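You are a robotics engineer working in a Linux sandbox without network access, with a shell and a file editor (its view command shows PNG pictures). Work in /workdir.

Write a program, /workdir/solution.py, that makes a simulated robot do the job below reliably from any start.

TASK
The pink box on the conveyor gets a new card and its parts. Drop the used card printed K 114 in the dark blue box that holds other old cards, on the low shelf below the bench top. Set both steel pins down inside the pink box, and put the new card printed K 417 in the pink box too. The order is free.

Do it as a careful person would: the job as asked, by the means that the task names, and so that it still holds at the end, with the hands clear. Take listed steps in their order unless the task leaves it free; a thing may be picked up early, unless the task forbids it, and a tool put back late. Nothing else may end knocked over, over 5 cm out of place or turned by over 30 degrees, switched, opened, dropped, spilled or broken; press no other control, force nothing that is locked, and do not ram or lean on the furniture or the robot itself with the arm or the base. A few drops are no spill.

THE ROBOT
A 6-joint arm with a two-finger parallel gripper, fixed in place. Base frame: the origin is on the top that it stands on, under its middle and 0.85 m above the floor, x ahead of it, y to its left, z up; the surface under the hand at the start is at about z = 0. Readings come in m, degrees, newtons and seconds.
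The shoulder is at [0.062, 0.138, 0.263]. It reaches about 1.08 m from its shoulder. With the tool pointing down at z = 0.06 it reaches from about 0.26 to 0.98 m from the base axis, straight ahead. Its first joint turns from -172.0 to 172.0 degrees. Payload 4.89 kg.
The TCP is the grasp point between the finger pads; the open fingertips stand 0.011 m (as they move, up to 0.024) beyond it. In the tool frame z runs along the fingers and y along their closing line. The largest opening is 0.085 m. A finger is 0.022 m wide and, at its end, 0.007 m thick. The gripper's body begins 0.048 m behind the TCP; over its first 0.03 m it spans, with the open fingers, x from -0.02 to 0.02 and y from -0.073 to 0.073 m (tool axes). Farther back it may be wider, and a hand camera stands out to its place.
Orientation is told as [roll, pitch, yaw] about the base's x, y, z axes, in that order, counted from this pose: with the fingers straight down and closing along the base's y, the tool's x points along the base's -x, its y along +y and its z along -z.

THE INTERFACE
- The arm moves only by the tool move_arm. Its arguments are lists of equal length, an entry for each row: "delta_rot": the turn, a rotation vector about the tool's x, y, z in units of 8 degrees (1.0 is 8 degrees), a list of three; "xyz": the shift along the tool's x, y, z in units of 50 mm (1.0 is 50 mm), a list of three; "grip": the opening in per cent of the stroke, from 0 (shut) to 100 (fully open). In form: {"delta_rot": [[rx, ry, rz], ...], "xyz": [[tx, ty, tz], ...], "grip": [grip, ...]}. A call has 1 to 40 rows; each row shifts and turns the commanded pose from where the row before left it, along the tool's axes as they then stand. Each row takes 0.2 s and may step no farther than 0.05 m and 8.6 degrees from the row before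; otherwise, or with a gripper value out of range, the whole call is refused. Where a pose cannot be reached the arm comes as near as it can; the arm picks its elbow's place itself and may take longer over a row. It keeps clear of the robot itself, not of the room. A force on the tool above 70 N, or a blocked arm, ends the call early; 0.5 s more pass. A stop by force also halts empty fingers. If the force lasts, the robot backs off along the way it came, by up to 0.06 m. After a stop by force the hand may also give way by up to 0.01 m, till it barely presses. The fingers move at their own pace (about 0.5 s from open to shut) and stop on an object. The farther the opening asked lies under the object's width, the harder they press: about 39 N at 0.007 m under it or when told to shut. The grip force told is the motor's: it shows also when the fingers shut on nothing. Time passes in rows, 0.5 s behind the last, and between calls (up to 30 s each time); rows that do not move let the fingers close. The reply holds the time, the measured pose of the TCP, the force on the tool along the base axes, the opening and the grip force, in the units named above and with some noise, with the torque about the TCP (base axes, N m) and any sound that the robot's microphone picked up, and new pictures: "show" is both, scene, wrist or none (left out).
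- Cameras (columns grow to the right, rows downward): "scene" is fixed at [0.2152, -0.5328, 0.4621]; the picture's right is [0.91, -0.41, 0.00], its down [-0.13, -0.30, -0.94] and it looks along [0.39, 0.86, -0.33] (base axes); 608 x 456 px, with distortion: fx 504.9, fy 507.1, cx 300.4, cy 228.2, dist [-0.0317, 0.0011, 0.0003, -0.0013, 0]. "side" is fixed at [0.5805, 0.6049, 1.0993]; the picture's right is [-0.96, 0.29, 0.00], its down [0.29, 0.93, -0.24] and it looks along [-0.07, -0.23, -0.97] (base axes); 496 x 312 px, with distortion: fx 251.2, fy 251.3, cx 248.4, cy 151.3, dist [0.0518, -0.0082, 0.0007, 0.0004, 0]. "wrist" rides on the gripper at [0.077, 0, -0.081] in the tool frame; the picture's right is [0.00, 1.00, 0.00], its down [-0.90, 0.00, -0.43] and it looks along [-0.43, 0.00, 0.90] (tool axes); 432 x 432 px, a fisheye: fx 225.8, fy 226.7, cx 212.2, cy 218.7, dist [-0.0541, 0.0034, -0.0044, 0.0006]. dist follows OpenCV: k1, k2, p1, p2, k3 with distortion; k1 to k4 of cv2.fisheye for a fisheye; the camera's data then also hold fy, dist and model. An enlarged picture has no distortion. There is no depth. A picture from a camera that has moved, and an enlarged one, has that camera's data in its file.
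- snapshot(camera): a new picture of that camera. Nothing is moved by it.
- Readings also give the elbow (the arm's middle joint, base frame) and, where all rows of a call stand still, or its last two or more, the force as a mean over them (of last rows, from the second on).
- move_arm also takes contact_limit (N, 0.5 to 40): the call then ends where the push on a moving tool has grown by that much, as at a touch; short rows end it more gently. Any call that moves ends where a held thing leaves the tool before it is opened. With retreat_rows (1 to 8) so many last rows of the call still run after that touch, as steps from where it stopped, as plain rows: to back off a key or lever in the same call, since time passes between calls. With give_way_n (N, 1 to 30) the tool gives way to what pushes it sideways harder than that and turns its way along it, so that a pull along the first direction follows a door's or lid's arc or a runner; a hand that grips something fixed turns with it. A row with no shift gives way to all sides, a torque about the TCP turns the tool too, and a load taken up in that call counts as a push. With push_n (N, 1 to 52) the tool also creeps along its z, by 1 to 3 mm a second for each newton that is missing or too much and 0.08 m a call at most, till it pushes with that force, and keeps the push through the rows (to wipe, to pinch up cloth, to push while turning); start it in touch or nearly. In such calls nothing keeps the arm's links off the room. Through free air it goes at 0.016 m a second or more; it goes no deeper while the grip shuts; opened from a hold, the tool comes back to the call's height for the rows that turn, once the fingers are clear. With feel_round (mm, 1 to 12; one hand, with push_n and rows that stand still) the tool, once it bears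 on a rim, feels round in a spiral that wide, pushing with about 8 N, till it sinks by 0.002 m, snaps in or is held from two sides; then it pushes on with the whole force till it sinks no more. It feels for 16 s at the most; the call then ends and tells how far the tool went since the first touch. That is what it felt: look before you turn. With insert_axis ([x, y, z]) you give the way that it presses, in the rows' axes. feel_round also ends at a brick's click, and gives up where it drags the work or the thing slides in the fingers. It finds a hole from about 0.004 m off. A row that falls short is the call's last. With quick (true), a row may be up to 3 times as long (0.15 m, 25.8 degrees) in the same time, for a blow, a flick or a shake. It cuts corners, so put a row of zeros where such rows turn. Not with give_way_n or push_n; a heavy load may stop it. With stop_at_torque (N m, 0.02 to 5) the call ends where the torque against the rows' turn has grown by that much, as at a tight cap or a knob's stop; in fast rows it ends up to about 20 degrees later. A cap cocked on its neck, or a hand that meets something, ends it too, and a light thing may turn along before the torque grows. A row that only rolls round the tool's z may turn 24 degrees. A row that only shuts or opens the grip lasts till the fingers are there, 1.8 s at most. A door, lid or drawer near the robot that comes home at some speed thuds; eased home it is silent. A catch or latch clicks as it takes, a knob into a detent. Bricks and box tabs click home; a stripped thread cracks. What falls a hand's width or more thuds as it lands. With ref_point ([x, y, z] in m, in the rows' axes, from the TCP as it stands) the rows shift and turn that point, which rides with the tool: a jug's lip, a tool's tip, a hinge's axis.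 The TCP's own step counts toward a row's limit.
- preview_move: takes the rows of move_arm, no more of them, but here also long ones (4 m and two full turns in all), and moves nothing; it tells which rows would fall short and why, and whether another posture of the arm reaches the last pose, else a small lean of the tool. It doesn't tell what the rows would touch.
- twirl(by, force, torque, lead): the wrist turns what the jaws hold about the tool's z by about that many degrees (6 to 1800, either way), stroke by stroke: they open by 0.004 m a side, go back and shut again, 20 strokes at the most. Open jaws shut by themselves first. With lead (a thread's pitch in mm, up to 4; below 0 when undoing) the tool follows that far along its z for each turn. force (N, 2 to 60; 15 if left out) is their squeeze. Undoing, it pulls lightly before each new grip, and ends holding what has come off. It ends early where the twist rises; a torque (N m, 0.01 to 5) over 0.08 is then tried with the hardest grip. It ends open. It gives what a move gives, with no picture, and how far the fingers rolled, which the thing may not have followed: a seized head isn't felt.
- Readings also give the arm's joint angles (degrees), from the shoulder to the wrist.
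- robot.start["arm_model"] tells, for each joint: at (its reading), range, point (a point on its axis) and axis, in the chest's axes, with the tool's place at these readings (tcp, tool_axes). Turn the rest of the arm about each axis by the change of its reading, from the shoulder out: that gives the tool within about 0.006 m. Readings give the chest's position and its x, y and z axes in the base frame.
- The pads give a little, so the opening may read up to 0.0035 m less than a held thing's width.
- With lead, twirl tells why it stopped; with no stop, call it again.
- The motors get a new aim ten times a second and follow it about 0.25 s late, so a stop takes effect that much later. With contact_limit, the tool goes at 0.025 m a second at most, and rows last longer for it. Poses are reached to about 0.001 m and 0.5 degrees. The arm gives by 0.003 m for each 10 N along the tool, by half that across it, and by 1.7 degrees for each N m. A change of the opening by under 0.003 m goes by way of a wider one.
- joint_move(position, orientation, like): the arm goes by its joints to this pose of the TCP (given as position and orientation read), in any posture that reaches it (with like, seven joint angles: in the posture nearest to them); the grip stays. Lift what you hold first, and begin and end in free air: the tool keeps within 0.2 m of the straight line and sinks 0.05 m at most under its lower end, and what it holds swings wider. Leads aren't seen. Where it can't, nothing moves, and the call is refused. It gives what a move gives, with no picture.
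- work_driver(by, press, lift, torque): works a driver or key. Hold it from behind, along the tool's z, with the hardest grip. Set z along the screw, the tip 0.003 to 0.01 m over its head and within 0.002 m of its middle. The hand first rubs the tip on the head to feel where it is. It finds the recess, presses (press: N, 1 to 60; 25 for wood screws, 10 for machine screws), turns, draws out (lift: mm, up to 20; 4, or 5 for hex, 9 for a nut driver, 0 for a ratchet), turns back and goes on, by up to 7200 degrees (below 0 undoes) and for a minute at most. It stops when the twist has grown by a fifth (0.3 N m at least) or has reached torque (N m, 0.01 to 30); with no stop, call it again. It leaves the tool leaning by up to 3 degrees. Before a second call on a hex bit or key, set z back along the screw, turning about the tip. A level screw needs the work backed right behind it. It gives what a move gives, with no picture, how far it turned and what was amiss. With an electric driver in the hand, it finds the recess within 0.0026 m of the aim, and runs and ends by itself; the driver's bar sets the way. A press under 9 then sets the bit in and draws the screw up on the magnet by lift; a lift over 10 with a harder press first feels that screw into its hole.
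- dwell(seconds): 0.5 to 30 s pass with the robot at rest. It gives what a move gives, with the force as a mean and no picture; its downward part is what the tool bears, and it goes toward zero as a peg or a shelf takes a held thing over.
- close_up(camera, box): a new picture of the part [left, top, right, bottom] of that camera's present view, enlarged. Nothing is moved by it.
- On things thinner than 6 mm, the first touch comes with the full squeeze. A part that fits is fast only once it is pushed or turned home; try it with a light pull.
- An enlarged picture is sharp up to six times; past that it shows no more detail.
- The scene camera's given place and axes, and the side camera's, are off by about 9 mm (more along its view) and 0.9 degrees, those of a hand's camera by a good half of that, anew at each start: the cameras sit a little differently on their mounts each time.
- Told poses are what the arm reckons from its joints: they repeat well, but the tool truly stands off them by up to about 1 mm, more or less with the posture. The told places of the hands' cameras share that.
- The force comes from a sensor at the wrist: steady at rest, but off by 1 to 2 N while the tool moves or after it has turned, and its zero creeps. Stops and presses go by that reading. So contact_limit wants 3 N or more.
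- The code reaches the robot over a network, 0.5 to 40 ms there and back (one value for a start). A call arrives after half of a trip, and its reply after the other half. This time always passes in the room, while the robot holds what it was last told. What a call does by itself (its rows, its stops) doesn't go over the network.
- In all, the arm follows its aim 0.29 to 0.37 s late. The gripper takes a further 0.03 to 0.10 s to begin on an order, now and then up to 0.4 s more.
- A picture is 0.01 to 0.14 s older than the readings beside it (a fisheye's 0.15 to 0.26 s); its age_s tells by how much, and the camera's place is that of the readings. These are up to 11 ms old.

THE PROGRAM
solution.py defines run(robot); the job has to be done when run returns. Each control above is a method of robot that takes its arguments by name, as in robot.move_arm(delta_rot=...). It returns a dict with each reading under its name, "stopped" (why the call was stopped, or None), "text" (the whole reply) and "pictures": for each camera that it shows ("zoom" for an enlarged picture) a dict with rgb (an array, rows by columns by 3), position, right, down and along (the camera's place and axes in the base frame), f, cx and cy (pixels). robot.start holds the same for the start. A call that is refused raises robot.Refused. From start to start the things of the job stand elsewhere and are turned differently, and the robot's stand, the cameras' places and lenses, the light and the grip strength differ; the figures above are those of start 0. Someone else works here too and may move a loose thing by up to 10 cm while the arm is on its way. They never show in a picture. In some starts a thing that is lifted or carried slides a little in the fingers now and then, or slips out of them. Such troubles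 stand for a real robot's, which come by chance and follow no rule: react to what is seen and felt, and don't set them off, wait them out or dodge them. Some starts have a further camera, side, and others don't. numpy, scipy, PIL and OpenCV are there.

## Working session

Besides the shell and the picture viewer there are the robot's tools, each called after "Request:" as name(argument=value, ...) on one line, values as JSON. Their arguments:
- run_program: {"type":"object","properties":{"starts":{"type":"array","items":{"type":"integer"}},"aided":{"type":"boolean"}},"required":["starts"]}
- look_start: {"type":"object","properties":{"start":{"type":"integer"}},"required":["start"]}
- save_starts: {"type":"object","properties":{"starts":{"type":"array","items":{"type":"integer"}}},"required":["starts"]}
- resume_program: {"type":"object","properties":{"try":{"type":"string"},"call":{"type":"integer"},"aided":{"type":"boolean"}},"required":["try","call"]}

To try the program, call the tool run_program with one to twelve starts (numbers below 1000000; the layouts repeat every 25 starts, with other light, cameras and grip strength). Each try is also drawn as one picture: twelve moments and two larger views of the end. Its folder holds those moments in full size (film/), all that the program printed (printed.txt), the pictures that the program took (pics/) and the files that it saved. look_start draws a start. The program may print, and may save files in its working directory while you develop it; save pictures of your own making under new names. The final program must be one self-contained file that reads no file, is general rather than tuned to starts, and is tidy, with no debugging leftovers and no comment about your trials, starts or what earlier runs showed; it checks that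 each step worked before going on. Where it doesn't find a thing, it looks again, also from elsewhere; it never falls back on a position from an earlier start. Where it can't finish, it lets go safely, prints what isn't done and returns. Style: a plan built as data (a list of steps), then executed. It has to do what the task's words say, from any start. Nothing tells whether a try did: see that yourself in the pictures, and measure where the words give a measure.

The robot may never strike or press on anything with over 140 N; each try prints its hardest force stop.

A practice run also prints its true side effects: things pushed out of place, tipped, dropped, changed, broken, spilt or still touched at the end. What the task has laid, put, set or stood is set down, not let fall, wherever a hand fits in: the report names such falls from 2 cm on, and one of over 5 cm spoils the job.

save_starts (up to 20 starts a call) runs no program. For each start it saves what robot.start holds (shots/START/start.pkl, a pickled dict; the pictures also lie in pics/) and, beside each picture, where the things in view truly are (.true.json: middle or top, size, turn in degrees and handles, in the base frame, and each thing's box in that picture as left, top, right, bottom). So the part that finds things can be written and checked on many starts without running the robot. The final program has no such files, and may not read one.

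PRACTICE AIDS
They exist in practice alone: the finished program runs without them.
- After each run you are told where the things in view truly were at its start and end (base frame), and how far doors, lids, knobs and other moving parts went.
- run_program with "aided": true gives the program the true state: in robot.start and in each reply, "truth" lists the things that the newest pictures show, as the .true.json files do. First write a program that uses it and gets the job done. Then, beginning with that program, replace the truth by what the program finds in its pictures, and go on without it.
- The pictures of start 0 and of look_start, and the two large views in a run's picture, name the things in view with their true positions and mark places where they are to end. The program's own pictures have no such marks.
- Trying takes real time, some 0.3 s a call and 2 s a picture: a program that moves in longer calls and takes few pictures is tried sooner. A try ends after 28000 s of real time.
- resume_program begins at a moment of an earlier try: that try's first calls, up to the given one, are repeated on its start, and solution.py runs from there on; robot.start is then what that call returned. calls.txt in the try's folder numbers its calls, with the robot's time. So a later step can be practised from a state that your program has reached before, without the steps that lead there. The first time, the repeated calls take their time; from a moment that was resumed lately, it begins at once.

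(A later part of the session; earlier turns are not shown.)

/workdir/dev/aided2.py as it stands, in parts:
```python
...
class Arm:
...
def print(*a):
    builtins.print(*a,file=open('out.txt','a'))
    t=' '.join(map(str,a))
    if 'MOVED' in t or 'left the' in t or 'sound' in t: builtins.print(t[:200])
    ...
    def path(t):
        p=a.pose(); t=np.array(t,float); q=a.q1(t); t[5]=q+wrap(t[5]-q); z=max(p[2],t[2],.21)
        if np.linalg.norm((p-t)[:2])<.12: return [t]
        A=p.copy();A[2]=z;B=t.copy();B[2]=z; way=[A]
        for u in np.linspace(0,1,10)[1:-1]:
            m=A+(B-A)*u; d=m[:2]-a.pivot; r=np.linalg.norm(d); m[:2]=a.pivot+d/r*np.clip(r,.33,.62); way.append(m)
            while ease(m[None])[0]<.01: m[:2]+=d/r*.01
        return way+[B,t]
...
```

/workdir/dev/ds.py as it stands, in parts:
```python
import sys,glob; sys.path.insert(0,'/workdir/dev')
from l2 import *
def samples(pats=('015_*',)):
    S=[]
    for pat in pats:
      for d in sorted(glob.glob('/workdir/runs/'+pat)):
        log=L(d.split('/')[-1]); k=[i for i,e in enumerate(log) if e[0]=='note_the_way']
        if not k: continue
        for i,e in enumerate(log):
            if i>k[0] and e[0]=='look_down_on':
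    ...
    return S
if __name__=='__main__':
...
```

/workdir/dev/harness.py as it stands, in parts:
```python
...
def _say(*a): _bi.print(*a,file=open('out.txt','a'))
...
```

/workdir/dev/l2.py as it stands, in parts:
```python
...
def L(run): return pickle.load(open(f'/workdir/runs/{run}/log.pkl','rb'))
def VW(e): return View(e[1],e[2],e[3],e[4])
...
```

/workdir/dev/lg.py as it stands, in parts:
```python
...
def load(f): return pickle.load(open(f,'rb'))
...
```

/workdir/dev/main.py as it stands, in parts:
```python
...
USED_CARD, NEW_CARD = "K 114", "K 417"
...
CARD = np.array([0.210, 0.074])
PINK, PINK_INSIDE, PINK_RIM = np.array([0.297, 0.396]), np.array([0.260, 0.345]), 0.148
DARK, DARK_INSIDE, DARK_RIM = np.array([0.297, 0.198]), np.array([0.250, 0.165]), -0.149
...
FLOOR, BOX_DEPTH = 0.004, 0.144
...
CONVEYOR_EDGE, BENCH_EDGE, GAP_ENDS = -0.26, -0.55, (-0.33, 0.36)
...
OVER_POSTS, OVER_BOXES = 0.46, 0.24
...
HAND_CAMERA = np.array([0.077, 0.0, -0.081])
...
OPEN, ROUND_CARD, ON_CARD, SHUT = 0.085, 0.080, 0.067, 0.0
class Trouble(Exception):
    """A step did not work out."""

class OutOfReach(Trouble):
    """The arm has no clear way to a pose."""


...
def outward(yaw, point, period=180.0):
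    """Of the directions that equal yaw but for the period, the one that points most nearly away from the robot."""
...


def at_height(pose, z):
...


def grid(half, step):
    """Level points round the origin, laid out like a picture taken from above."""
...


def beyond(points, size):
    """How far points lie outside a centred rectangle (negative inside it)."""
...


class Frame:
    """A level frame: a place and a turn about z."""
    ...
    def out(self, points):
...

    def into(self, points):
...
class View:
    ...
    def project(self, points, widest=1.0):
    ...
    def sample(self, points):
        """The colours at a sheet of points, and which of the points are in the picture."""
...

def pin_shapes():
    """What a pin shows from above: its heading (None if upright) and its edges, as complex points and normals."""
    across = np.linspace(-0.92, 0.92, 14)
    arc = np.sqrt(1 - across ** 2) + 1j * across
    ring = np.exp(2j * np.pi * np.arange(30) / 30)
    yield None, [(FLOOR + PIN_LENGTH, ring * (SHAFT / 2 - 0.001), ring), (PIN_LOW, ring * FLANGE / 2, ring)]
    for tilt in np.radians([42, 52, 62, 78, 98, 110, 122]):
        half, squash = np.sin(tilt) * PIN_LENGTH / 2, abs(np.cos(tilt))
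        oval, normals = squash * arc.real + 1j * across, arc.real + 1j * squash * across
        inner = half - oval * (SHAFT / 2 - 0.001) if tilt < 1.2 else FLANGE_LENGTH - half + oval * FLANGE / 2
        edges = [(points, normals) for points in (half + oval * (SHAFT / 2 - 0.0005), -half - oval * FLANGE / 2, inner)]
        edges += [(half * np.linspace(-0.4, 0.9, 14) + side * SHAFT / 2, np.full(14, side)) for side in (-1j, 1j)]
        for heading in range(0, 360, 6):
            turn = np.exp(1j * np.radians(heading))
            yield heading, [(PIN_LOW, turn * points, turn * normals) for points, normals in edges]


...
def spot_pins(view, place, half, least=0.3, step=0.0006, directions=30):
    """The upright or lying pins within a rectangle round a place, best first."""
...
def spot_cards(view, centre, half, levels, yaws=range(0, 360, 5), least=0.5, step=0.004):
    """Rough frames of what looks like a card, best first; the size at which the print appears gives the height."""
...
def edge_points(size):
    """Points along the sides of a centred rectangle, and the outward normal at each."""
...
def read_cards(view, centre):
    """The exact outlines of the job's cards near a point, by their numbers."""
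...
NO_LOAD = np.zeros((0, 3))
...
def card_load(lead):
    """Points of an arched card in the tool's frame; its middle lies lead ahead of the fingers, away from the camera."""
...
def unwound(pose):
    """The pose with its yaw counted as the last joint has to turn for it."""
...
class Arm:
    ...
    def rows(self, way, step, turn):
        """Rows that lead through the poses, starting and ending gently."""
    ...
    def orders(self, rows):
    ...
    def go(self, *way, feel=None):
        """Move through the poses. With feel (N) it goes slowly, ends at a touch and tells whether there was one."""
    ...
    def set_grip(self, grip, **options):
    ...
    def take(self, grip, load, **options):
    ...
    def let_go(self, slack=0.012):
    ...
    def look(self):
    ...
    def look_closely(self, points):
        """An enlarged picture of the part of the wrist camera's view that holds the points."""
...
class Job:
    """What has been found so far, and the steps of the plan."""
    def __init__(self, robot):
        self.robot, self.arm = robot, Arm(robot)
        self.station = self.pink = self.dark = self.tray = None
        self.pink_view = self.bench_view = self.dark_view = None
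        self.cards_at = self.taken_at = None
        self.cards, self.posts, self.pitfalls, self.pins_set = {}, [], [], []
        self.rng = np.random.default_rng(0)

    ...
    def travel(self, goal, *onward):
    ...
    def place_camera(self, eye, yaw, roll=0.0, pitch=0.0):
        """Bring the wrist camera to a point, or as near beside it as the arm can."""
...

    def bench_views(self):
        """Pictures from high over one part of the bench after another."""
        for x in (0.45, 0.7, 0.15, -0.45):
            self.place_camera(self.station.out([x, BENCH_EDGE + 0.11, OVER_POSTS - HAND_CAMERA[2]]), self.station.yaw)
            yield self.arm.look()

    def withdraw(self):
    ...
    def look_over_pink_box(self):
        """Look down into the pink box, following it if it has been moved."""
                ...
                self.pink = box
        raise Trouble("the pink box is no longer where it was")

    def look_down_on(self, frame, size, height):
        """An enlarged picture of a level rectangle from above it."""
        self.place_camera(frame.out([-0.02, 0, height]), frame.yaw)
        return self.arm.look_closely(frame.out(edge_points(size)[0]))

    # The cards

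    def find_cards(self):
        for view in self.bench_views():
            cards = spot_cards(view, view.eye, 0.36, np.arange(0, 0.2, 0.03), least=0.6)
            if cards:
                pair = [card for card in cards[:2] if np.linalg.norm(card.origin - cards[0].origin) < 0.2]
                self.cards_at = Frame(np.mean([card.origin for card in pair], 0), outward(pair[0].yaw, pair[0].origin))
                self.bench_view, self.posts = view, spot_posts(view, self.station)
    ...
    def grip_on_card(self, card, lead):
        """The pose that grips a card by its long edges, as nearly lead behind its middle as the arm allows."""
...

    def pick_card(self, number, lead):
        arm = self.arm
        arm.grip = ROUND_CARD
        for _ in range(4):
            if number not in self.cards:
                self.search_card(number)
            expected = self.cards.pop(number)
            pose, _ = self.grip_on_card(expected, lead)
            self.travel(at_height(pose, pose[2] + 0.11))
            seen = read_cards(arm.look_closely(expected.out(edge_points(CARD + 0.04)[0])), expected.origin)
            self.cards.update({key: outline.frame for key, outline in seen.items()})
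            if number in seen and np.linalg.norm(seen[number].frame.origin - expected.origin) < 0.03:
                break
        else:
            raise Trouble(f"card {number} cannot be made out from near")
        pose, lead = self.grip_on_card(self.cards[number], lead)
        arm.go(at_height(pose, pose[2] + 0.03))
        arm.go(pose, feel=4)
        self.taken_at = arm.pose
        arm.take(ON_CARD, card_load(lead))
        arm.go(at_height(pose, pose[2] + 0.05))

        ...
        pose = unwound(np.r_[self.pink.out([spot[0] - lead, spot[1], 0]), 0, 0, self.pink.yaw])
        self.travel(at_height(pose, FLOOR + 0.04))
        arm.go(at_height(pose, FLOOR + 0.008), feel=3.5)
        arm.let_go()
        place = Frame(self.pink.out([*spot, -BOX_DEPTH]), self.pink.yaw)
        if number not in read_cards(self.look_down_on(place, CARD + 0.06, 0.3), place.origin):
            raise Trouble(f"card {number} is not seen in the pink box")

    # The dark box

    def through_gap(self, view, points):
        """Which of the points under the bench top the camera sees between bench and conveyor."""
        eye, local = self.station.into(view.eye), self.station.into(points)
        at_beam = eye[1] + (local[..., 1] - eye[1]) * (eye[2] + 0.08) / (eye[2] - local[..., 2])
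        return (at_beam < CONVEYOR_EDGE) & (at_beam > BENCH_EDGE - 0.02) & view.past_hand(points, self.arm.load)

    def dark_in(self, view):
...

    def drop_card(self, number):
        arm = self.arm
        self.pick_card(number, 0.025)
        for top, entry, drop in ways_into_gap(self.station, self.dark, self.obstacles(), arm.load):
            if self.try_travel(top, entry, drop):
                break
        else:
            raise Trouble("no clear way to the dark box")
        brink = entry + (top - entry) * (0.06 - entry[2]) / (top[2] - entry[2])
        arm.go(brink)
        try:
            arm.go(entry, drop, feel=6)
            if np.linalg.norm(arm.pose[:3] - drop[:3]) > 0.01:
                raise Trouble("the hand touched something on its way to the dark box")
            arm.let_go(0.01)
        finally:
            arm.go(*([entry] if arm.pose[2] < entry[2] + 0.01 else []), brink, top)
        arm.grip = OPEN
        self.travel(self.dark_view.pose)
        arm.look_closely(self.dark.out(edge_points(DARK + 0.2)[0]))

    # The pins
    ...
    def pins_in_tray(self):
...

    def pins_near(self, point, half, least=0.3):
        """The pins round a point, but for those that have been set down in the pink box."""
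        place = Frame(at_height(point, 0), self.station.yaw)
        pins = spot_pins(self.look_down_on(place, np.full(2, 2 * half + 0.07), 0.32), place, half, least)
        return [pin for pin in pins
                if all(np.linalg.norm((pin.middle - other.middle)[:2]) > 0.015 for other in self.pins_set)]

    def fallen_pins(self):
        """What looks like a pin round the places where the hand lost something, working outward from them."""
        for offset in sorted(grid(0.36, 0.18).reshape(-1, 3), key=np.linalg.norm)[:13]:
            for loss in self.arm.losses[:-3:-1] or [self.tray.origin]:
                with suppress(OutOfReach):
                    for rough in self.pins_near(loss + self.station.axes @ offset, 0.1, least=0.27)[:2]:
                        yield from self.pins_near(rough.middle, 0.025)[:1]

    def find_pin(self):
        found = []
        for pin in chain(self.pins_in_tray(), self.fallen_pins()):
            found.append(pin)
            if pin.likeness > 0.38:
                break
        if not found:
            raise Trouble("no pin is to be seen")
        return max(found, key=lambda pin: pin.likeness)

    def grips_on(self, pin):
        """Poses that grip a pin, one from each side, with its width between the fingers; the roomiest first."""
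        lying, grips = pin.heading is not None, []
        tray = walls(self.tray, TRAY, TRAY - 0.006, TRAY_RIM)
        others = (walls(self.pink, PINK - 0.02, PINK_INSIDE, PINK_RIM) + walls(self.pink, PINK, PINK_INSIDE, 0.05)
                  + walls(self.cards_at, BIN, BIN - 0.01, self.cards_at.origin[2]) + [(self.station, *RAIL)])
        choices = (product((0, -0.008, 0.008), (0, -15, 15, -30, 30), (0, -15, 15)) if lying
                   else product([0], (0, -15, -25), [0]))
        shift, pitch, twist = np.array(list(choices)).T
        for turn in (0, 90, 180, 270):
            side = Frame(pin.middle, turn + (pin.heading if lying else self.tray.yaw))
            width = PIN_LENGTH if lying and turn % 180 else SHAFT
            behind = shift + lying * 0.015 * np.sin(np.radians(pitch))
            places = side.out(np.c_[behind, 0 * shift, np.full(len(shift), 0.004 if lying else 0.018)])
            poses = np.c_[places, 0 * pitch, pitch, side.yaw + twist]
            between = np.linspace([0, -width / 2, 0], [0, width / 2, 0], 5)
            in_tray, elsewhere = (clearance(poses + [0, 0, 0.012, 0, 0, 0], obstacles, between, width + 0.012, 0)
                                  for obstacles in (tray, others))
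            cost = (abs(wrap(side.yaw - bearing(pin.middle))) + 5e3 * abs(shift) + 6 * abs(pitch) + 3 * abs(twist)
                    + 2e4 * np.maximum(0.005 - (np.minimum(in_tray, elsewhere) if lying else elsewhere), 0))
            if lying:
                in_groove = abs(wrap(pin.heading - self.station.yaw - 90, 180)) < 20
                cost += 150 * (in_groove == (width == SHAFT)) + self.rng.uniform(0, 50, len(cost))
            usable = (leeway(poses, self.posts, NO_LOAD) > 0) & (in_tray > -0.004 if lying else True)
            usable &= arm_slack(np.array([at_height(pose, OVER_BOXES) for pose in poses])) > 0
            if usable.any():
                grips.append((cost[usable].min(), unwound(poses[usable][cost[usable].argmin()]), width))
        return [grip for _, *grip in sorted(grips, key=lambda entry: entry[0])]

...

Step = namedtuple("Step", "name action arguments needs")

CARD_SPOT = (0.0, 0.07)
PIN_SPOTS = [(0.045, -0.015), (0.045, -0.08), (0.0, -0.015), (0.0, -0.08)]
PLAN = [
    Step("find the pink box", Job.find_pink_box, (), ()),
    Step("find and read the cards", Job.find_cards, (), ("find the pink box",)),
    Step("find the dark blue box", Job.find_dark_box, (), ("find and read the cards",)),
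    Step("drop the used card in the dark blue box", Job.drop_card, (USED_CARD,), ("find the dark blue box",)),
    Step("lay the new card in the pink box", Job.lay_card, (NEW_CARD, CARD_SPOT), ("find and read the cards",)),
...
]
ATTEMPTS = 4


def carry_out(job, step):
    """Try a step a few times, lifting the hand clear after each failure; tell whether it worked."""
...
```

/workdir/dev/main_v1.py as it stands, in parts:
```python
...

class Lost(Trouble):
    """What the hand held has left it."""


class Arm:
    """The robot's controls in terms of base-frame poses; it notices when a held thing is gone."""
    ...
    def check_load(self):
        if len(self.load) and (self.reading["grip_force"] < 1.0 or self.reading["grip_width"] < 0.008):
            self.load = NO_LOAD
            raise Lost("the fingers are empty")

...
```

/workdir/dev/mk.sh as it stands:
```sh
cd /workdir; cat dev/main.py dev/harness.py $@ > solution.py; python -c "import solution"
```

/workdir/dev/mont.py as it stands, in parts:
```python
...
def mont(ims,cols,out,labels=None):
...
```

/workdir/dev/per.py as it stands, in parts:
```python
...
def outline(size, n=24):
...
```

Request:
run_program(starts=[166,169,170,172], aided=true)

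```text
start 166: the program ran to its end; ended at 397 s after 189 calls; force stops 0; side effects: pin was dropped, not set down; pin was dropped, not set down; steel pin was let fall 25 cm into its place; steel pin was let fall 21 cm into its place; picture: runs/017_start166/film.png
truly, at the start (base frame, m): used card middle [0.647, -0.3, 0.125], turned -45.0 degrees; small plastic box middle [0.508, 0.064, -0.223], turned -19.0 degrees; steel pin middle [0.637, -0.59, 0.027], turned 2.0 degrees; plastic box middle [0.636, 0.354, 0.074], turned -45.0 degrees; steel pin middle [0.671, -0.628, 0.027], turned 7.0 degrees; box card middle [0.707, -0.24, 0.125], turned -45.0 degrees; right card clip middle [0.677, 0.189, 0.06], turned to -0.0 degrees (shut 0.0, open 12.0)
truly, at the end (base frame, m): used card middle [0.502, 0.067, -0.292], turned 72.0 degrees; small plastic box middle [0.508, 0.064, -0.223], turned -19.0 degrees; steel pin middle [0.747, 0.149, 0.0], turned -150.0 degrees; plastic box middle [0.636, 0.354, 0.074], turned -45.0 degrees; steel pin middle [0.771, 0.002, 0.003], turned 98.0 degrees; box card middle [0.687, 0.402, 0.004], turned -43.0 degrees; right card clip middle [0.677, 0.189, 0.06], turned to -0.0 degrees (shut 0.0, open 12.0); conveyor roller middle [0.738, 0.259, -0.025], turned to 0.0 degrees (shut 0.0, open 360.0); conveyor roller middle [0.778, 0.22, -0.025], turned to -0.0 degrees (shut 0.0, open 360.0); conveyor roller middle [0.817, 0.18, -0.025], turned to 1.0 degrees (shut 0.0, open 360.0); clamp jaw middle [0.811, 0.613, 0.068], slid to 0.0 (shut 0.0, open 0.04); conveyor roller middle [0.856, 0.142, -0.025], turned to 1.1 degrees (shut 0.0, open 360.0); conveyor roller middle [0.5, 0.497, -0.025], turned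 to 0.0 degrees (shut 0.0, open 360.0); conveyor roller middle [0.898, 0.099, -0.025], turned to 0.0 degrees (shut 0.0, open 360.0); conveyor roller middle [0.461, 0.536, -0.025], turned to 0.0 degrees (shut 0.0, open 360.0); conveyor roller middle [0.94, 0.057, -0.025], turned to 0.0 degrees (shut 0.0, open 360.0)
truly, parts that move: right card clip turns from 0 (shut) to 12 (open) degrees: -0 at the start, -0 to -0 on the way, -0 at the end; conveyor roller turns from 0 (shut) to 360 (open) degrees: 0 at the start, 0 to 0 on the way, 0 at the end; conveyor roller turns from 0 (shut) to 360 (open) degrees: 0 at the start, 0 to 0 on the way, 0 at the end; conveyor roller turns from 0 (shut) to 360 (open) degrees: 0 at the start, 0 to 0 on the way, 0 at the end; conveyor roller turns from 0 (shut) to 360 (open) degrees: 0 at the start, 0 to 0 on the way, 0 at the end; conveyor roller turns from 0 (shut) to 360 (open) degrees: 0 at the start, 0 to 0 on the way, -0 at the end; conveyor roller turns from 0 (shut) to 360 (open) degrees: 0 at the start, 0 to 0 on the way, 0 at the end; conveyor roller turns from 0 (shut) to 360 (open) degrees: 0 at the start, 0 to 0 on the way, 0 at the end
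lay the new card in the pink box: the fingers are empty
lay the new card in the pink box: card K 417 is nowhere to be seen
slip 167 [0.7213, 0.3375, 0.0371] 0.0 23.3
pick: the fingers are empty
slip 188 [0.7181, 0.3363, 0.0344] 0.0 23.6
pick: the fingers are empty

start 169: the program ran to its end; ended at 373 s after 236 calls; force stops 0; side effects: pin was dropped, not set down; pin was dropped, not set down; steel pin was let fall 16 cm into its place; steel pin was let fall 12 cm into its place; picture: runs/017_start169/film.png
truly, at the start (base frame, m): used card middle [0.67, 0.245, 0.125], turned 0.0 degrees; small plastic box middle [0.196, 0.396, -0.223], turned -50.0 degrees; steel pin middle [0.868, 0.124, 0.027], turned 47.0 degrees; plastic box middle [0.2, 0.7, 0.074], turned 0.0 degrees; steel pin middle [0.918, 0.121, 0.027], turned 52.0 degrees; box card middle [0.67, 0.33, 0.125], turned 0.0 degrees
truly, at the end (base frame, m): used card middle [0.212, 0.382, -0.292], turned 40.0 degrees; small plastic box middle [0.196, 0.396, -0.223], turned -50.0 degrees; steel pin middle [0.871, 0.234, 0.029], turned -81.0 degrees; plastic box middle [0.2, 0.7, 0.074], turned 0.0 degrees; steel pin middle [0.922, 0.233, 0.029], turned -25.0 degrees; box card middle [0.2, 0.768, 0.004], turned 0.0 degrees; parts tray middle [0.923, 0.19, 0.018], turned -4.0 degrees; ink pad middle [1.008, 0.315, 0.006], turned 0.0 degrees; rubber stamp middle [1.075, 0.26, 0.039], turned 80.0 degrees; parts bin middle [0.661, 0.275, 0.063], turned 0.0 degrees; marker pen middle [1.075, 0.145, 0.009], turned 88.0 degrees
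truly, parts that move: right card clip turns from 0 (shut) to 12 (open) degrees: -0 at the start, -0 to -0 on the way, -0 at the end; conveyor roller turns from 0 (shut) to 360 (open) degrees: 0 at the start, 0 to 0 on the way, 0 at the end; conveyor roller turns from 0 (shut) to 360 (open) degrees: 0 at the start, 0 to 0 on the way, 0 at the end; conveyor roller turns from 0 (shut) to 360 (open) degrees: 0 at the start, 0 to 0 on the way, 0 at the end; conveyor roller turns from 0 (shut) to 360 (open) degrees: 0 at the start, 0 to 0 on the way, 0 at the end; conveyor roller turns from 0 (shut) to 360 (open) degrees: 0 at the start, 0 to 0 on the way, 0 at the end; conveyor roller turns from 0 (shut) to 360 (open) degrees: 0 at the start, 0 to 0 on the way, 0 at the end; conveyor roller turns from 0 (shut) to 360 (open) degrees: 0 at the start, 0 to 0 on the way, 0 at the end
pick: the fingers do not get round the pin
pick: the fingers do not get round the pin

start 170: the program crashed; ended at 362 s after 230 calls; force stops 0; side effects: pin was dropped, not set down; pin was dropped, not set down; steel pin was let fall 16 cm into its place; picture: runs/017_start170/film.png
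truly, at the start (base frame, m): used card middle [0.647, -0.3, 0.125], turned -45.0 degrees; small plastic box middle [0.465, 0.05, -0.223], turned -107.0 degrees; steel pin middle [0.62, -0.607, 0.027], turned 2.0 degrees; plastic box middle [0.636, 0.354, 0.074], turned -45.0 degrees; steel pin middle [0.653, -0.646, 0.027], turned 7.0 degrees; box card middle [0.707, -0.24, 0.125], turned -45.0 degrees; parts bin middle [0.662, -0.273, 0.063], turned -45.0 degrees
truly, at the end (base frame, m): used card middle [0.464, 0.045, -0.292], turned -18.0 degrees; small plastic box middle [0.465, 0.05, -0.223], turned -107.0 degrees; steel pin middle [0.697, -0.359, 0.013], turned 166.0 degrees; plastic box middle [0.636, 0.354, 0.074], turned -45.0 degrees; steel pin middle [0.762, -0.523, 0.013], turned -68.0 degrees; box card middle [0.684, 0.403, 0.004], turned -45.0 degrees; parts tray middle [0.676, -0.624, 0.018], turned -53.0 degrees; ink pad middle [0.854, -0.572, 0.006], turned -45.0 degrees; rubber stamp middle [0.862, -0.658, 0.039], turned 35.0 degrees; marker pen middle [0.781, -0.739, 0.009], turned 43.0 degrees; parts bin middle [0.662, -0.273, 0.063], turned -45.0 degrees
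truly, parts that move: right card clip turns from 0 (shut) to 12 (open) degrees: -0 at the start, -0 to -0 on the way, -0 at the end; conveyor roller turns from 0 (shut) to 360 (open) degrees: 0 at the start, 0 to 0 on the way, 0 at the end; conveyor roller turns from 0 (shut) to 360 (open) degrees: 0 at the start, 0 to 0 on the way, 0 at the end; conveyor roller turns from 0 (shut) to 360 (open) degrees: 0 at the start, 0 to 0 on the way, 0 at the end; conveyor roller turns from 0 (shut) to 360 (open) degrees: 0 at the start, 0 to 0 on the way, 0 at the end; conveyor roller turns from 0 (shut) to 360 (open) degrees: 0 at the start, 0 to 0 on the way, 0 at the end; conveyor roller turns from 0 (shut) to 360 (open) degrees: 0 at the start, 0 to 0 on the way, 0 at the end; conveyor roller turns from 0 (shut) to 360 (open) degrees: 0 at the start, 0 to 0 on the way, 0 at the end
Traceback (most recent call last):
  File "solution.py", line 1165, in run
    try: _run(_Proxy(robot))
         ~~~~^^^^^^^^^^^^^^^
  File "solution.py", line 1192, in _run
    arm.grip=OPEN; job.withdraw()
                   ~~~~~~~~~~~~^^
  File "solution.py", line 757, in withdraw
    arm.go(at_height(arm.pose, OVER_BOXES), feel=15)
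    ~~~~~~^^^^^^^^^^^^^^^^^^^^^^^^^^^^^^^^^^^^^^^^^^
  File "solution.py", line 1154, in _go
    return _tt(self,*way,**k)
  File "solution.py", line 652, in go
    self.check_load()
    ~~~~~~~~~~~~~~~^^
  File "solution.py", line 679, in check_load
    raise Trouble("the fingers are empty")
<run_path>.Trouble: the fingers are empty

start 172: the program ran to its end; ended at 862 s after 580 calls; force stops 0; side effects: pin was dropped, not set down; pin was dropped, not set down; steel pin was let fall 22 cm into its place; picture: runs/017_start172/film.png
truly, at the start (base frame, m): used card middle [0.647, -0.301, 0.125], turned -45.0 degrees; small plastic box middle [0.411, 0.084, -0.223], turned 44.0 degrees; steel pin middle [0.699, -0.528, 0.027], turned 2.0 degrees; plastic box middle [0.636, 0.354, 0.074], turned -45.0 degrees; steel pin middle [0.733, -0.566, 0.027], turned 7.0 degrees; box card middle [0.707, -0.24, 0.125], turned -45.0 degrees; right card clip middle [0.677, 0.189, 0.06], turned to -0.0 degrees (shut 0.0, open 12.0)
truly, at the end (base frame, m): used card middle [0.408, 0.08, -0.292], turned 134.0 degrees; small plastic box middle [0.411, 0.084, -0.223], turned 44.0 degrees; steel pin middle [0.884, -0.025, 0.005], turned 25.0 degrees; plastic box middle [0.636, 0.354, 0.074], turned -45.0 degrees; steel pin middle [0.661, -0.507, 0.013], turned 131.0 degrees; box card middle [0.684, 0.397, 0.004], turned -49.0 degrees; right card clip middle [0.677, 0.189, 0.06], turned to -0.0 degrees (shut 0.0, open 12.0); conveyor roller middle [0.738, 0.259, -0.025], turned to 0.0 degrees (shut 0.0, open 360.0); conveyor roller middle [0.778, 0.219, -0.025], turned to 0.0 degrees (shut 0.0, open 360.0); conveyor roller middle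 [0.817, 0.18, -0.025], turned to 0.0 degrees (shut 0.0, open 360.0); clamp jaw middle [0.812, 0.613, 0.068], slid to 0.0 (shut 0.0, open 0.04); conveyor roller middle [0.856, 0.141, -0.025], turned to 0.0 degrees (shut 0.0, open 360.0); conveyor roller middle [0.898, 0.099, -0.025], turned to -0.5 degrees (shut 0.0, open 360.0); conveyor roller middle [0.461, 0.536, -0.025], turned to 0.0 degrees (shut 0.0, open 360.0); conveyor roller middle [0.94, 0.057, -0.025], turned to 0.8 degrees (shut 0.0, open 360.0)
truly, parts that move: right card clip turns from 0 (shut) to 12 (open) degrees: -0 at the start, -0 to -0 on the way, -0 at the end; conveyor roller turns from 0 (shut) to 360 (open) degrees: 0 at the start, 0 to 1.6 on the way, 1.6 at the end; conveyor roller turns from 0 (shut) to 360 (open) degrees: 0 at the start, 0 to 0.9 on the way, 0.9 at the end; conveyor roller turns from 0 (shut) to 360 (open) degrees: 0 at the start, 0 to 0 on the way, 0 at the end; conveyor roller turns from 0 (shut) to 360 (open) degrees: 0 at the start, 0 to 0 on the way, 0 at the end; conveyor roller turns from 0 (shut) to 360 (open) degrees: 0 at the start, 0 to 0 on the way, 0 at the end; conveyor roller turns from 0 (shut) to 360 (open) degrees: 0 at the start, 0 to 0 on the way, 0 at the end; conveyor roller turns from 0 (shut) to 360 (open) degrees: 0 at the start, 0 to 0 on the way, 0 at the end
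pick: the fingers are empty
pick: no pin is to be seen
slip 515 [0.7168, 0.3311, 0.0306] 0.0 25.7
set the first pin in the pink box: the fingers are empty
slip 537 [0.7098, 0.3281, 0.0347] 0.0 22.8
set the first pin in the pink box: the fingers are empty
slip 558 [0.7101, 0.325, 0.0337] 0.0 22.7
set the second pin in the pink box: the fingers are empty
slip 579 [0.7089, 0.3268, 0.0344] 0.0 24.5
set the second pin in the pink box: the fingers are empty
```

```bash
cd /workdir && cat > dev/xs.sh <<'E'
for d in runs/$1; do echo == $d; sed -n '/STEP find the tray/,$p' $d/out.txt | grep -E "FOUND|FAIL|NOWAY|take|left the" | sed -E 's/take [0-9]+ [0-9.]+ \[[^,]*,[^,]*,([^,]*),[^,]*,([^,]*),.*\]/take \1\2/' | cut -c1-80 | paste -sd' ' | sed 's/FOUND/\nF/g; s/  */ /g'; done
E
sh dev/xs.sh '017_*'
```

```text
== runs/017_start166

F 5 [0.668, -0.667] None 0.64 err 1 tilt 0 take 0.0451 0.1 0.0191 28.7 
F 5 [0.714, -0.656] None 0.56 err 1 tilt 0 take 0.0583 -0.2 0.0199 28.7 
F 5 [0.678, -0.576] -161 0.48 err 4 tilt 97 take 0.0282 0.1 0.0191 28.5 
F 29 [0.081, 0.047] -180 0.46 err 182 tilt 100 take 0.0304 -15.3 0.0 18.9 stop 167 343.1 stopped in row 3: the held thing left the tool; the commanded p 
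F 13 [0.08, 0.044] -180 0.46 err 181 tilt 100 take 0.0303 -15.1 0.0 19.2 stop 188 387.9 stopped in row 3: the held thing left the tool; the commanded p
== runs/017_start169

F 5 [0.668, -0.575] None 0.64 err 1 tilt 0 take 0.0447 0.0 0.0191 33.9 
F 5 [0.713, -0.566] None 0.58 err 1 tilt 0 take 0.0589 -0.1 0.0195 33.3 
F 125 [0.66, -0.458] 92 0.38 err 14 tilt 147 
F 5 [0.675, -0.462] -130 0.44 err 4 tilt 147
== runs/017_start170

F 5 [0.67, -0.69] None 0.6 err 1 tilt 0 take 0.0446 -0.1 0.0197 23.1 
F 5 [0.718, -0.687] None 0.55 err 1 tilt 0 take 0.0572 -0.1 0.0197 23.0 
F 13 [0.591, -0.311] 102 0.43 err 2 tilt 97 take 0.021 0.0 0.049 22.7 
F 105 [0.725, -0.578] 174 0.43 err 4 tilt 97 take 0.0213 -0.1 0.0476 22.3 FAIL the arm fell short of its aim
== runs/017_start172

F 5 [0.664, -0.584] None 0.66 err 2 tilt 0 take 0.0453 -0.1 0.0192 31.9 
F 5 [0.714, -0.587] None 0.57 err 2 tilt 0 take 0.0453 -0.3 0.0195 32.1 
F 13 [0.575, -0.314] 78 0.51 err 4 tilt 97 take 0.0246 -0.1 0.0192 32.1 
F 29 [0.51, -0.19] -6 0.4 err 31 tilt 101 take 0.0349 -0.1 0.0065 30.2 
F 13 [0.518, -0.1] 6 0.38 err 6 tilt 55 take 0.0225 -0.3 0.0195 31.7 
F 137 [0.491, -0.1] 6 0.38 err 2 tilt 99 take 0.0246 0.1 0.0192 32.0 
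F 37 [0.08, 0.043] -180 0.46 err 386 tilt 67 stop 515 733.6 stopped in row 3: the held thing left the tool; the commanded p take 0.0306 -14.8 0.0 25.7 
F 13 [0.079, 0.035] -180 0.46 err 384 tilt 67 take 0.0306 -15.0 0.0 21.9 stop 537 771.3 stopped in row 3: the held thing left the tool; the commanded p 
F 13 [0.08, 0.032] 174 0.45 err 383 tilt 67 take 0.0286 0.0 0.0 21.4 stop 558 812.0 stopped in row 3: the held thing left the tool; the commanded p 
F 13 [0.078, 0.034] 174 0.47 err 385 tilt 67 take 0.0307 -15.3 0.0 21.9 stop 579 852.9 stopped in row 3: the held thing left the tool; the commanded p
```

```bash
cd /workdir && sed -n '/STEP lay/,/STEP find the tray/p' runs/017_start166/out.txt | grep -v route | cut -c1-200 | head -8; grep -h "changed by" runs/01[4-7]_*/out.txt | awk '$(NF-2)>0.06 && $(NF-2)<0.075{print $(NF-6),$(NF-2),$(NF-1)}' | paste -sd' '; cat > /tmp/t.py <<'E'
import sys,re; sys.path.insert(0,'dev')
from ds import *
ims=[];lab=[]
for d in ('017_start166','017_start169','017_start172'):
    log=L(d); seen=set()
    for i,e in enumerate(log):
        if e[0]!='look_down_on': continue
        v=VW(e)
        for t in e[5].get('steel pin',[]):
            c=np.array(t['centre']); px=v.project(c); key=tuple((c/0.015).round())
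            if t['tilt']>20 and t['tilt']!=97 and (abs(px-216)<170).all() and key not in seen:
                seen.add(key); r=spot_pins(v,Frame(c,0),0.01,0.0)
                ims.append(np.uint8(v.sample(c+grid(0.045,0.0005))[0])); lab.append(f"{d[-3:]} t{t['tilt']} {r[0].likeness:.2f}")
mont(ims[:16],8,'/tmp/a.png',lab[:16])
E
python /tmp/t.py
```

```text
STEP lay the new card in the pink box 45 95.3
  49 read_cards [('K 417', 96, 314.7, ([0.1, 1.3, 0.6], -45.0))] 1.5s
  take 52 107.7 [0.7083, -0.2394, 0.1295, -0.1, 0.0, -45.3] 0.0668 3.5
  56 match_box ('is_pink', 0.63, 134, ([-0.3, 2.8, 74.0], -45.0)) 1.3s
  stop 59 122.7 stopped in row 2: the force on the tool changed by as much as was aske [0.6877, 0.404, 0.0229] [0.8, -0.9, 1.0] 0.0605 0.2 None
  64 read_cards [] 1.3s
  77 read_cards [] 1.0s
  81 read_cards [] 1.2s
0.0208] 0.0683 4.1 0.0211] 0.0684 3.9 0.0212] 0.0688 2.5 0.0201] 0.0691 4.3 0.0209] 0.0679 4.0 0.021] 0.0688 3.8 0.0205] 0.0688 4.0 0.0206] 0.0676 4.0 0.0205] 0.0683 3.3 0.1658] 0.0601 0.1 0.1658] 0.0601 0.2 0.0212] 0.0683 4.2 0.0205] 0.0671 4.4 0.0421] 0.0605 0.0 0.0413] 0.0605 0.0 0.0207] 0.068 3.2 0.0206] 0.0681 4.2 0.0412] 0.0605 0.0 0.0401] 0.0605 1.0 0.0213] 0.0685 4.1 0.0212] 0.068 3.3 0.0229] 0.0605 0.2 0.0211] 0.0683 4.2 0.0536] 0.0604 0.1 0.0533] 0.0604 0.0 0.0206] 0.068 4.2 0.0211] 0.0688 3.9 0.0418] 0.0605 0.1
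```

View /tmp/a.png

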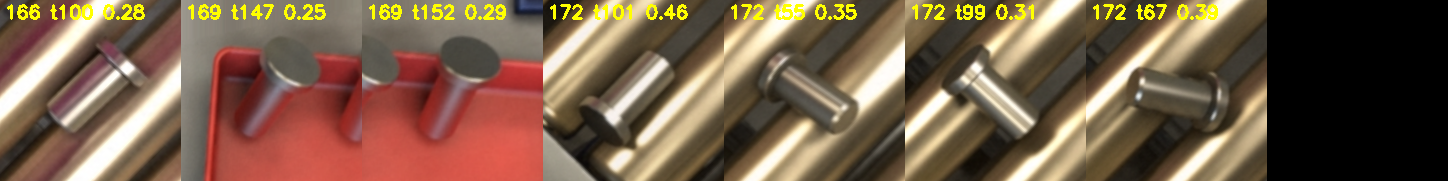

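```bash
cd /workdir && cat > /tmp/t.py <<'E'
import sys,re,glob; sys.path.insert(0,'dev')
from ds import *
ims=[];lab=[]
for d in sorted(glob.glob('runs/01[4-7]_*')):
    log=L(d[5:]); a=[e for e in log if e[0]=='find_dark_box'][-1]; b=[e for e in log if e[0]=='drop_card']
    if not b: continue
    b=b[-1]; t=b[5]['small plastic box'][0]; p=b[5]['plastic box'][0]
    j=Job.__new__(Job); j.station=Frame([*p['centre'][:2],0],p['yaw']); j.arm=type('A',(),{'load':NO_LOAD})
    dark=Frame([*t['centre'][:2],DARK_RIM],t['yaw']+90); local=grid(0.24,0.002); pts=dark.out(local); A,B=VW(a),VW(b)
    (x,s1),(y,s2)=A.sample(pts),B.sample(pts); seen=s1&s2&j.through_gap(B,pts)
    ch=cv2.GaussianBlur(np.log((y.mean(-1)+15)/(x.mean(-1)+15)),(0,0),1.5); ch=np.abs(ch-np.median(ch[seen]))*seen
    m=cv2.GaussianBlur(np.float32(ch>0.12),(0,0),4)>0.4
    ins=beyond(local,DARK_INSIDE)<0; out=beyond(local,DARK)>-0.005
    print(d[-3:],round((m&ins).sum()*0.04),round((m&out).sum()*0.04),end=' | ')
    im=np.uint8(np.clip(y*1.5,0,255)); im[m&~ndimage.binary_erosion(m)]=(255,0,0); ims.append(im[20:-20,20:-20]); lab.append(d[-3:])
mont(ims[:14],7,'/tmp/a.png',lab[:14])
E
python /tmp/t.py
```

```text
131 83 0 | 143 21 0 | 146 24 0 | 158 54 0 | 159 51 0 | 150 38 0 | 151 31 0 | 152 30 0 | 153 14 0 | 154 37 0 | 155 24 0 | 160 28 0 | 163 34 0 | 165 24 0 | 166 0 0 | 169 21 0 | 170 20 0 | 172 2 3 | 
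```

View /tmp/a.png

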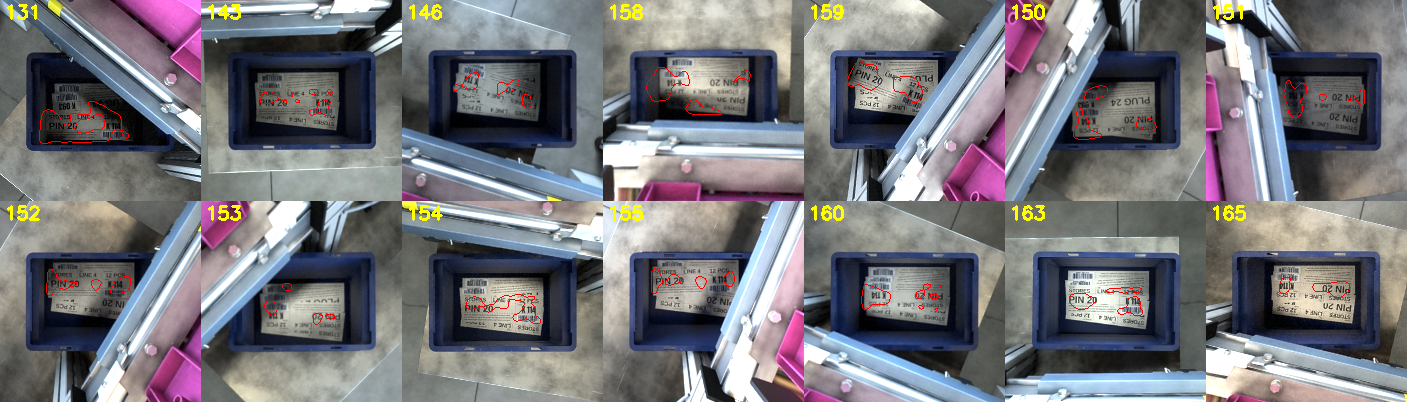

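```bash
cd /workdir && sed -i 's/print(d\[-3:\],round((m&ins).sum()\*0.04)/print(d[-3:],round(((ch>0.08)\&ins).sum()*0.04)/' /tmp/t.py && python /tmp/t.py; python - <<'E'
s=open('dev/main.py').read()
def rep(a,b,n=1):
    global s
    assert s.count(a)==n,(s.count(a),a)
    s=s.replace(a,b)
def cut(a,b,new):
    global s
    i=s.index(a); j=s.index(b,i); s=s[:i]+new+s[j:]
cut("    def pins_near(self","    def find_pin(",'''    def pins_near(self, point, half, least=0.3):
        """The pins round a point, but for those already set down; a card's bar code is not taken for one."""
        place = Frame(at_height(point, 0), self.station.yaw)
        pins = spot_pins(self.look_down_on(place, np.full(2, 2 * half + 0.07), 0.32), place, half, least)
        return [pin for pin in pins if not count_near(pin, self.pins_set) and (
            pin.heading is None or all(beyond(card.into(pin.middle), CARD) > 0 for card in self.cards.values()))]

    def fallen_pins(self):
        """What looks like a pin round the places where the hand lost something, working outward from them."""
        tiles = self.station.out(grid(1.08, 0.18).reshape(-1, 3))
        losses = np.array(self.arm.losses or [self.tray.origin])
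        distances = np.linalg.norm(tiles[:, None, :2] - losses[:, :2], axis=2).min(1)
        for tile in tiles[np.argsort(distances)][:(distances < 0.38).sum()]:
            with suppress(OutOfReach):
                for rough in self.pins_near(tile, 0.1, least=0.25)[:2]:
                    yield from self.pins_near(rough.middle, 0.035, least=0.28)[:1]

''')
cut("    def find_pin(","    def grips_on(",'''    def find_pin(self):
        """A pin in the tray, or else a fallen one; each earlier try at the same place makes a find more doubtful."""
        found = []
        for pin in chain(self.pins_in_tray(), self.fallen_pins()):
            found.append((pin.likeness - 0.05 * count_near(pin, self.pins_tried), pin))
            if found[-1][0] > 0.38:
                break
        if not found:
            raise Trouble("no pin is to be seen")
        self.pins_tried.append(max(found, key=lambda entry: entry[0])[1])
        return self.pins_tried[-1]

''')
rep('''def pin_shapes():''','''def count_near(pin, others):
    return sum(np.linalg.norm((pin.middle - other.middle)[:2]) < 0.015 for other in others)


def pin_shapes():''')
rep("self.cards, self.posts, self.pitfalls, self.pins_set = {}, [], [], []","self.cards, self.posts, self.pitfalls, self.pins_tried, self.pins_set = {}, [], [], [], []")
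cut("    def pick_card(","    # The dark box",'''    def cards_near(self, card):
        """Read the cards round a place from close above it."""
        card = Frame(card.origin, outward(card.yaw, card.origin))
        view = self.look_down_on(card, CARD + 0.06, max(0.2, 0.3 - card.origin[2]))
        return {number: outline.frame for number, outline in read_cards(view, card.origin).items()}

    def card_hints(self, number):
        """Where a card may lie: where it was last seen, round where the hand lost something, or on the bench."""
        if number in self.cards:
            yield self.cards[number]
        for view in chain(map(self.view_over, self.arm.losses[-1:]), self.bench_views()):
            yield from spot_cards(view, view.eye, 0.36, np.arange(0, 0.2, 0.03), least=0.55)[:3]

    def locate_card(self, number):
        for hint in self.card_hints(number):
            seen = self.cards_near(hint)
            if number in seen:
                self.cards[number] = seen[number]
                return seen[number]
        raise Trouble(f"card {number} is nowhere to be seen")

    def pick_card(self, number, lead):
        arm = self.arm
        arm.grip = ROUND_CARD
        pose, lead = self.grip_on_card(self.locate_card(number), lead)
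        self.travel(at_height(pose, max(pose[2] + 0.03, PINK_RIM)))
        on_surface = arm.go(pose, feel=4)
        self.taken_at = arm.pose
        arm.take(ON_CARD, card_load(lead), **({"push_n": 3} if on_surface else {}))
        arm.go(at_height(pose, arm.pose[2] + 0.05))
        del self.cards[number]

    def lay_card(self, number, spot):
        arm = self.arm
        self.pick_card(number, 0.0)
        self.look_over_pink_box()
        place = Frame(self.pink.out([*spot, -BOX_DEPTH]), self.pink.yaw)
        pose = unwound(np.r_[place.out([arm.load[:, 0].mean(), 0, 0.008]), 0, 0, place.yaw])
        self.travel(at_height(pose, FLOOR + 0.04))
        with suppress(Lost):
            arm.go(pose, feel=3.5)
        arm.let_go()
        self.cards[number] = place
        if not self.in_pink_box(self.locate_card(number).origin):
            raise Trouble(f"card {number} does not lie in the pink box")

''')
rep('''        for x in (0.45, 0.7, 0.15, -0.45):
            self.place_camera(self.station.out([x, BENCH_EDGE + 0.11, OVER_POSTS - HAND_CAMERA[2]]), self.station.yaw)
            yield self.arm.look()
''','''        for x in (0.45, 0.7, 0.15, -0.45):
            with suppress(OutOfReach):
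                yield self.view_over(self.station.out([x, BENCH_EDGE + 0.11, 0]))
''')
i=s.index("    def look_down_on("); j=s.index("    # The cards"); blk=s[i:j]; s=s[:i]+'''    def in_pink_box(self, point):
        return beyond(self.pink.into(point), PINK_INSIDE) < 0 and point[2] < PINK_RIM / 2

'''+s[j:]
rep("    def bench_views(self):",blk+'''    def view_over(self, point):
        self.place_camera(at_height(point, OVER_POSTS - HAND_CAMERA[2]), self.station.yaw)
        return self.arm.look()

    def bench_views(self):''')
rep('''class OutOfReach(''','''class Lost(Trouble):
    """What the hand held has left it."""


class OutOfReach(''')
rep('raise Trouble("the fingers are empty")','raise Lost("the fingers are empty")')
rep('''        arm.look_closely(self.dark.out(edge_points(DARK + 0.2)[0]))
''','''        inside, outside = self.change_at_dark_box(arm.look_closely(self.dark.out(edge_points(DARK + 0.2)[0])))
        if inside < 0.02 * CARD.prod() or outside > 0.2 * CARD.prod():
            raise Trouble(f"card {number} is not seen to have fallen into the dark box")
''')
rep('''    def drop_card(''','''    def change_at_dark_box(self, view, step=0.002):
        """The areas inside and outside the dark box that look different from when it was found."""
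        local = grid(0.24, step)
        points = self.dark.out(local)
        (before, seen_before), (after, seen) = self.dark_view.sample(points), view.sample(points)
        seen &= seen_before & self.through_gap(view, points)
        change = cv2.GaussianBlur(np.log((after.mean(-1) + 15) / (before.mean(-1) + 15)), (0, 0), 1.5)
        change = np.abs(change - np.median(change[seen])) * seen
        inside = (change > 0.08) & (beyond(local, DARK_INSIDE) < 0)
        outside = (cv2.GaussianBlur(np.float32(change > 0.12), (0, 0), 4) > 0.4) & (beyond(local, DARK) > -0.005)
        return inside.sum() * step ** 2, outside.sum() * step ** 2

    def drop_card(''')
rep('''

Step = namedtuple(''','''
    def check_pink_box(self, number, count):
        floor = Frame(at_height(self.pink.origin, FLOOR), self.pink.yaw)
        view = self.look_down_on(floor, PINK_INSIDE, 0.4)
        if number not in read_cards(view, floor.origin):
            raise Trouble(f"card {number} is not seen in the pink box")
        pins = spot_pins(view, floor, PINK_INSIDE / 2 - 0.01)
        if sum(count_near(pin, self.pins_set) for pin in pins) < count:
            raise Trouble(f"fewer than {count} pins are seen in the pink box")


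Step = namedtuple(''')
rep(''']
ATTEMPTS''','''    Step("check the pink box", Job.check_pink_box, (NEW_CARD, 2), ("find and read the cards",)),
    Step("lift the hand clear", Job.withdraw, (), ()),
]
ATTEMPTS''')
open('dev/main.py','w').write(s)
E
cat > dev/x2.py <<'E'

# experiment: pick the card up again from the pink box's floor
def _run(robot):
    global ON_CARD
    job=Job(robot); arm=job.arm
    for k in (0,1,4): carry_out(job,PLAN[k])
    for w in (0.067,0.060,0.05):
        ON_CARD=w; _say('TRY',w,carry_out(job,PLAN[4]),_T['box card'][0]['centre'])
ATTEMPTS=1
E
sh dev/mk.sh dev/x2.py
```

```text
131 97 0 | 143 49 0 | 146 46 0 | 158 107 0 | 159 66 0 | 150 62 0 | 151 63 0 | 152 62 0 | 153 55 0 | 154 52 0 | 155 54 0 | 160 62 0 | 163 55 0 | 165 45 0 | 166 8 0 | 169 42 0 | 170 61 0 | 172 19 3 | 
```

Request:
run_program(starts=[173], aided=true)

```text
start 173: the program ran to its end; ended at 141 s after 72 calls; force stops 0; side effects: none; picture: runs/018_start173/film.png
truly, at the start (base frame, m): used card middle [0.364, -0.088, 0.125], turned -45.0 degrees; small plastic box middle [0.097, 0.317, -0.223], turned -117.0 degrees; steel pin middle [0.386, -0.347, 0.027], turned 2.0 degrees; plastic box middle [0.353, 0.566, 0.074], turned -45.0 degrees; steel pin middle [0.419, -0.385, 0.027], turned 7.0 degrees; box card middle [0.424, -0.028, 0.125], turned -45.0 degrees; parts bin middle [0.379, -0.061, 0.063], turned -45.0 degrees
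truly, at the end (base frame, m): used card middle [0.364, -0.088, 0.125], turned -45.0 degrees; small plastic box middle [0.097, 0.317, -0.223], turned -117.0 degrees; steel pin middle [0.386, -0.347, 0.027], turned 2.0 degrees; plastic box middle [0.353, 0.566, 0.074], turned -45.0 degrees; steel pin middle [0.419, -0.385, 0.027], turned 7.0 degrees; box card middle [0.412, 0.627, 0.004], turned -42.0 degrees; right card clip middle [0.394, 0.401, 0.06], turned to -0.0 degrees (shut 0.0, open 12.0); clamp jaw middle [0.529, 0.825, 0.068], slid to 0.0 (shut 0.0, open 0.04); conveyor roller middle [0.455, 0.471, -0.025], turned to 0.0 degrees (shut 0.0, open 360.0); conveyor roller middle [0.218, 0.709, -0.025], turned to 0.0 degrees (shut 0.0, open 360.0); conveyor roller middle [0.495, 0.432, -0.025], turned to 0.0 degrees (shut 0.0, open 360.0); conveyor roller middle [0.178, 0.748, -0.025], turned to 0.0 degrees (shut 0.0, open 360.0); conveyor roller middle [0.534, 0.392, -0.025], turned to 0.0 degrees (shut 0.0, open 360.0); conveyor roller middle [0.573, 0.354, -0.025], turned to 0.0 degrees (shut 0.0, open 360.0); conveyor roller middle [0.138, 0.788, -0.025], turned to 0.0 degrees (shut 0.0, open 360.0)
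truly, parts that move: right card clip turns from 0 (shut) to 12 (open) degrees: -0 at the start, -0 to -0 on the way, -0 at the end; conveyor roller turns from 0 (shut) to 360 (open) degrees: 0 at the start, 0 to 0 on the way, 0 at the end; conveyor roller turns from 0 (shut) to 360 (open) degrees: 0 at the start, 0 to 0 on the way, 0 at the end; conveyor roller turns from 0 (shut) to 360 (open) degrees: 0 at the start, 0 to 0 on the way, 0 at the end; conveyor roller turns from 0 (shut) to 360 (open) degrees: 0 at the start, 0 to 0 on the way, 0 at the end; conveyor roller turns from 0 (shut) to 360 (open) degrees: 0 at the start, 0 to 0 on the way, 0 at the end; conveyor roller turns from 0 (shut) to 360 (open) degrees: 0 at the start, 0 to 0 on the way, 0 at the end; conveyor roller turns from 0 (shut) to 360 (open) degrees: 0 at the start, 0 to 0 on the way, 0 at the end
slip 51 [0.406, 0.6185, 0.0326] 0.0669 0.0
lay the new card in the pink box: the fingers are empty
slip 61 [0.4081, 0.6217, 0.035] 0.0602 0.0
lay the new card in the pink box: the fingers are empty
slip 71 [0.4126, 0.626, 0.0361] 0.0506 0.0
lay the new card in the pink box: the fingers are empty
```

```bash
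cd /workdir && sed -n '/STEP lay/,$p' runs/018_start173/out.txt | grep -E "take|stop|TRY" | sed -E 's/stopped in row ([0-9]+): (.{25})[^[]*/\1 \2/' | cut -c1-130
```

```text
  take 30 46.1 [0.4247, -0.0282, 0.1289, 0.1, 0.0, -43.8] 0.0659 3.3
  stop 37 59.7 2 the force on the tool cha[0.4043, 0.6168, 0.0214] [0.5, 0.4, 0.5] 0.0659 3.4 None
  stop 49 82.0 6 the force on the tool cha[0.4057, 0.6185, 0.017] [-0.3, 0.0, 1.7] 0.08 0.1 None
  take 50 83.4 [0.4057, 0.6184, 0.0211, -0.3, 0.1, 137.7] 0.0672 2.9
  stop 51 84.3 3 the held thing left the t[0.406, 0.6185, 0.0326] [0.3, 0.3, 0.8] 0.0669 0.0 None
TRY 0.067 False [0.406, 0.62, 0.004]
  stop 59 105.6 6 the force on the tool cha[0.4081, 0.6218, 0.0169] [0.4, 0.5, 1.0] 0.08 0.5 None
  take 60 107.2 [0.4081, 0.6217, 0.0231, -0.1, 0.2, 138.3] 0.0595 1.6
  stop 61 108.1 3 the held thing left the t[0.4081, 0.6217, 0.035] [0.8, 0.2, 0.8] 0.0602 0.0 None
TRY 0.06 False [0.41, 0.625, 0.004]
  stop 69 129.3 6 the force on the tool cha[0.4115, 0.6256, 0.0168] [0.0, 0.1, 0.3] 0.0803 0.5 None
  take 70 130.9 [0.4123, 0.6258, 0.0254, -0.1, 0.0, 138.9] 0.0496 0.5
  stop 71 131.8 3 the held thing left the t[0.4126, 0.626, 0.0361] [0.4, 0.1, 0.0] 0.0506 0.0 None
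TRY 0.05 False [0.412, 0.627, 0.004]
```

```bash
cd /workdir && cat > dev/x2.py <<'E'

# experiment: pick the card up again from the pink box's floor
def _run(robot):
    job=Job(robot); arm=job.arm
    for k in (0,1,4): carry_out(job,PLAN[k])
    for w,f,n in ((0.067,3,12),(0.067,8,12),(0.064,15,12),(0.05,8,20),(0.02,8,20)):
        arm.grip=OPEN
        pose,lead=job.grip_on_card(job.locate_card(NEW_CARD),0)
        job.travel(at_height(pose,0.04)); arm.go(pose,feel=4)
        o=arm.orders(np.zeros((n+5,6))); o['grip']=[100]*3+list(np.linspace(96,w/0.085*100,n//3).repeat(3))+[w/0.085*100]*(n+2-n//3*3); arm.grip=w
        arm.reading=robot.move_arm(**o,push_n=f); _say('TRY',w,f,arm.pose[2],arm.reading['grip_width'],arm.reading['grip_force']); arm.look()
        for _ in range(2): arm.reading=robot.move_arm(**arm.orders(arm.rows([at_height(pose,0.045)],0.004,3)))
        arm.look(); _say('  TRY lifted',arm.reading['grip_width'],arm.reading['grip_force'],_T['box card'][0]['centre'])
        arm.go(pose,feel=3.5); arm.set_grip(OPEN)
E
sh dev/mk.sh dev/x2.py
```

```text
(no output)
```

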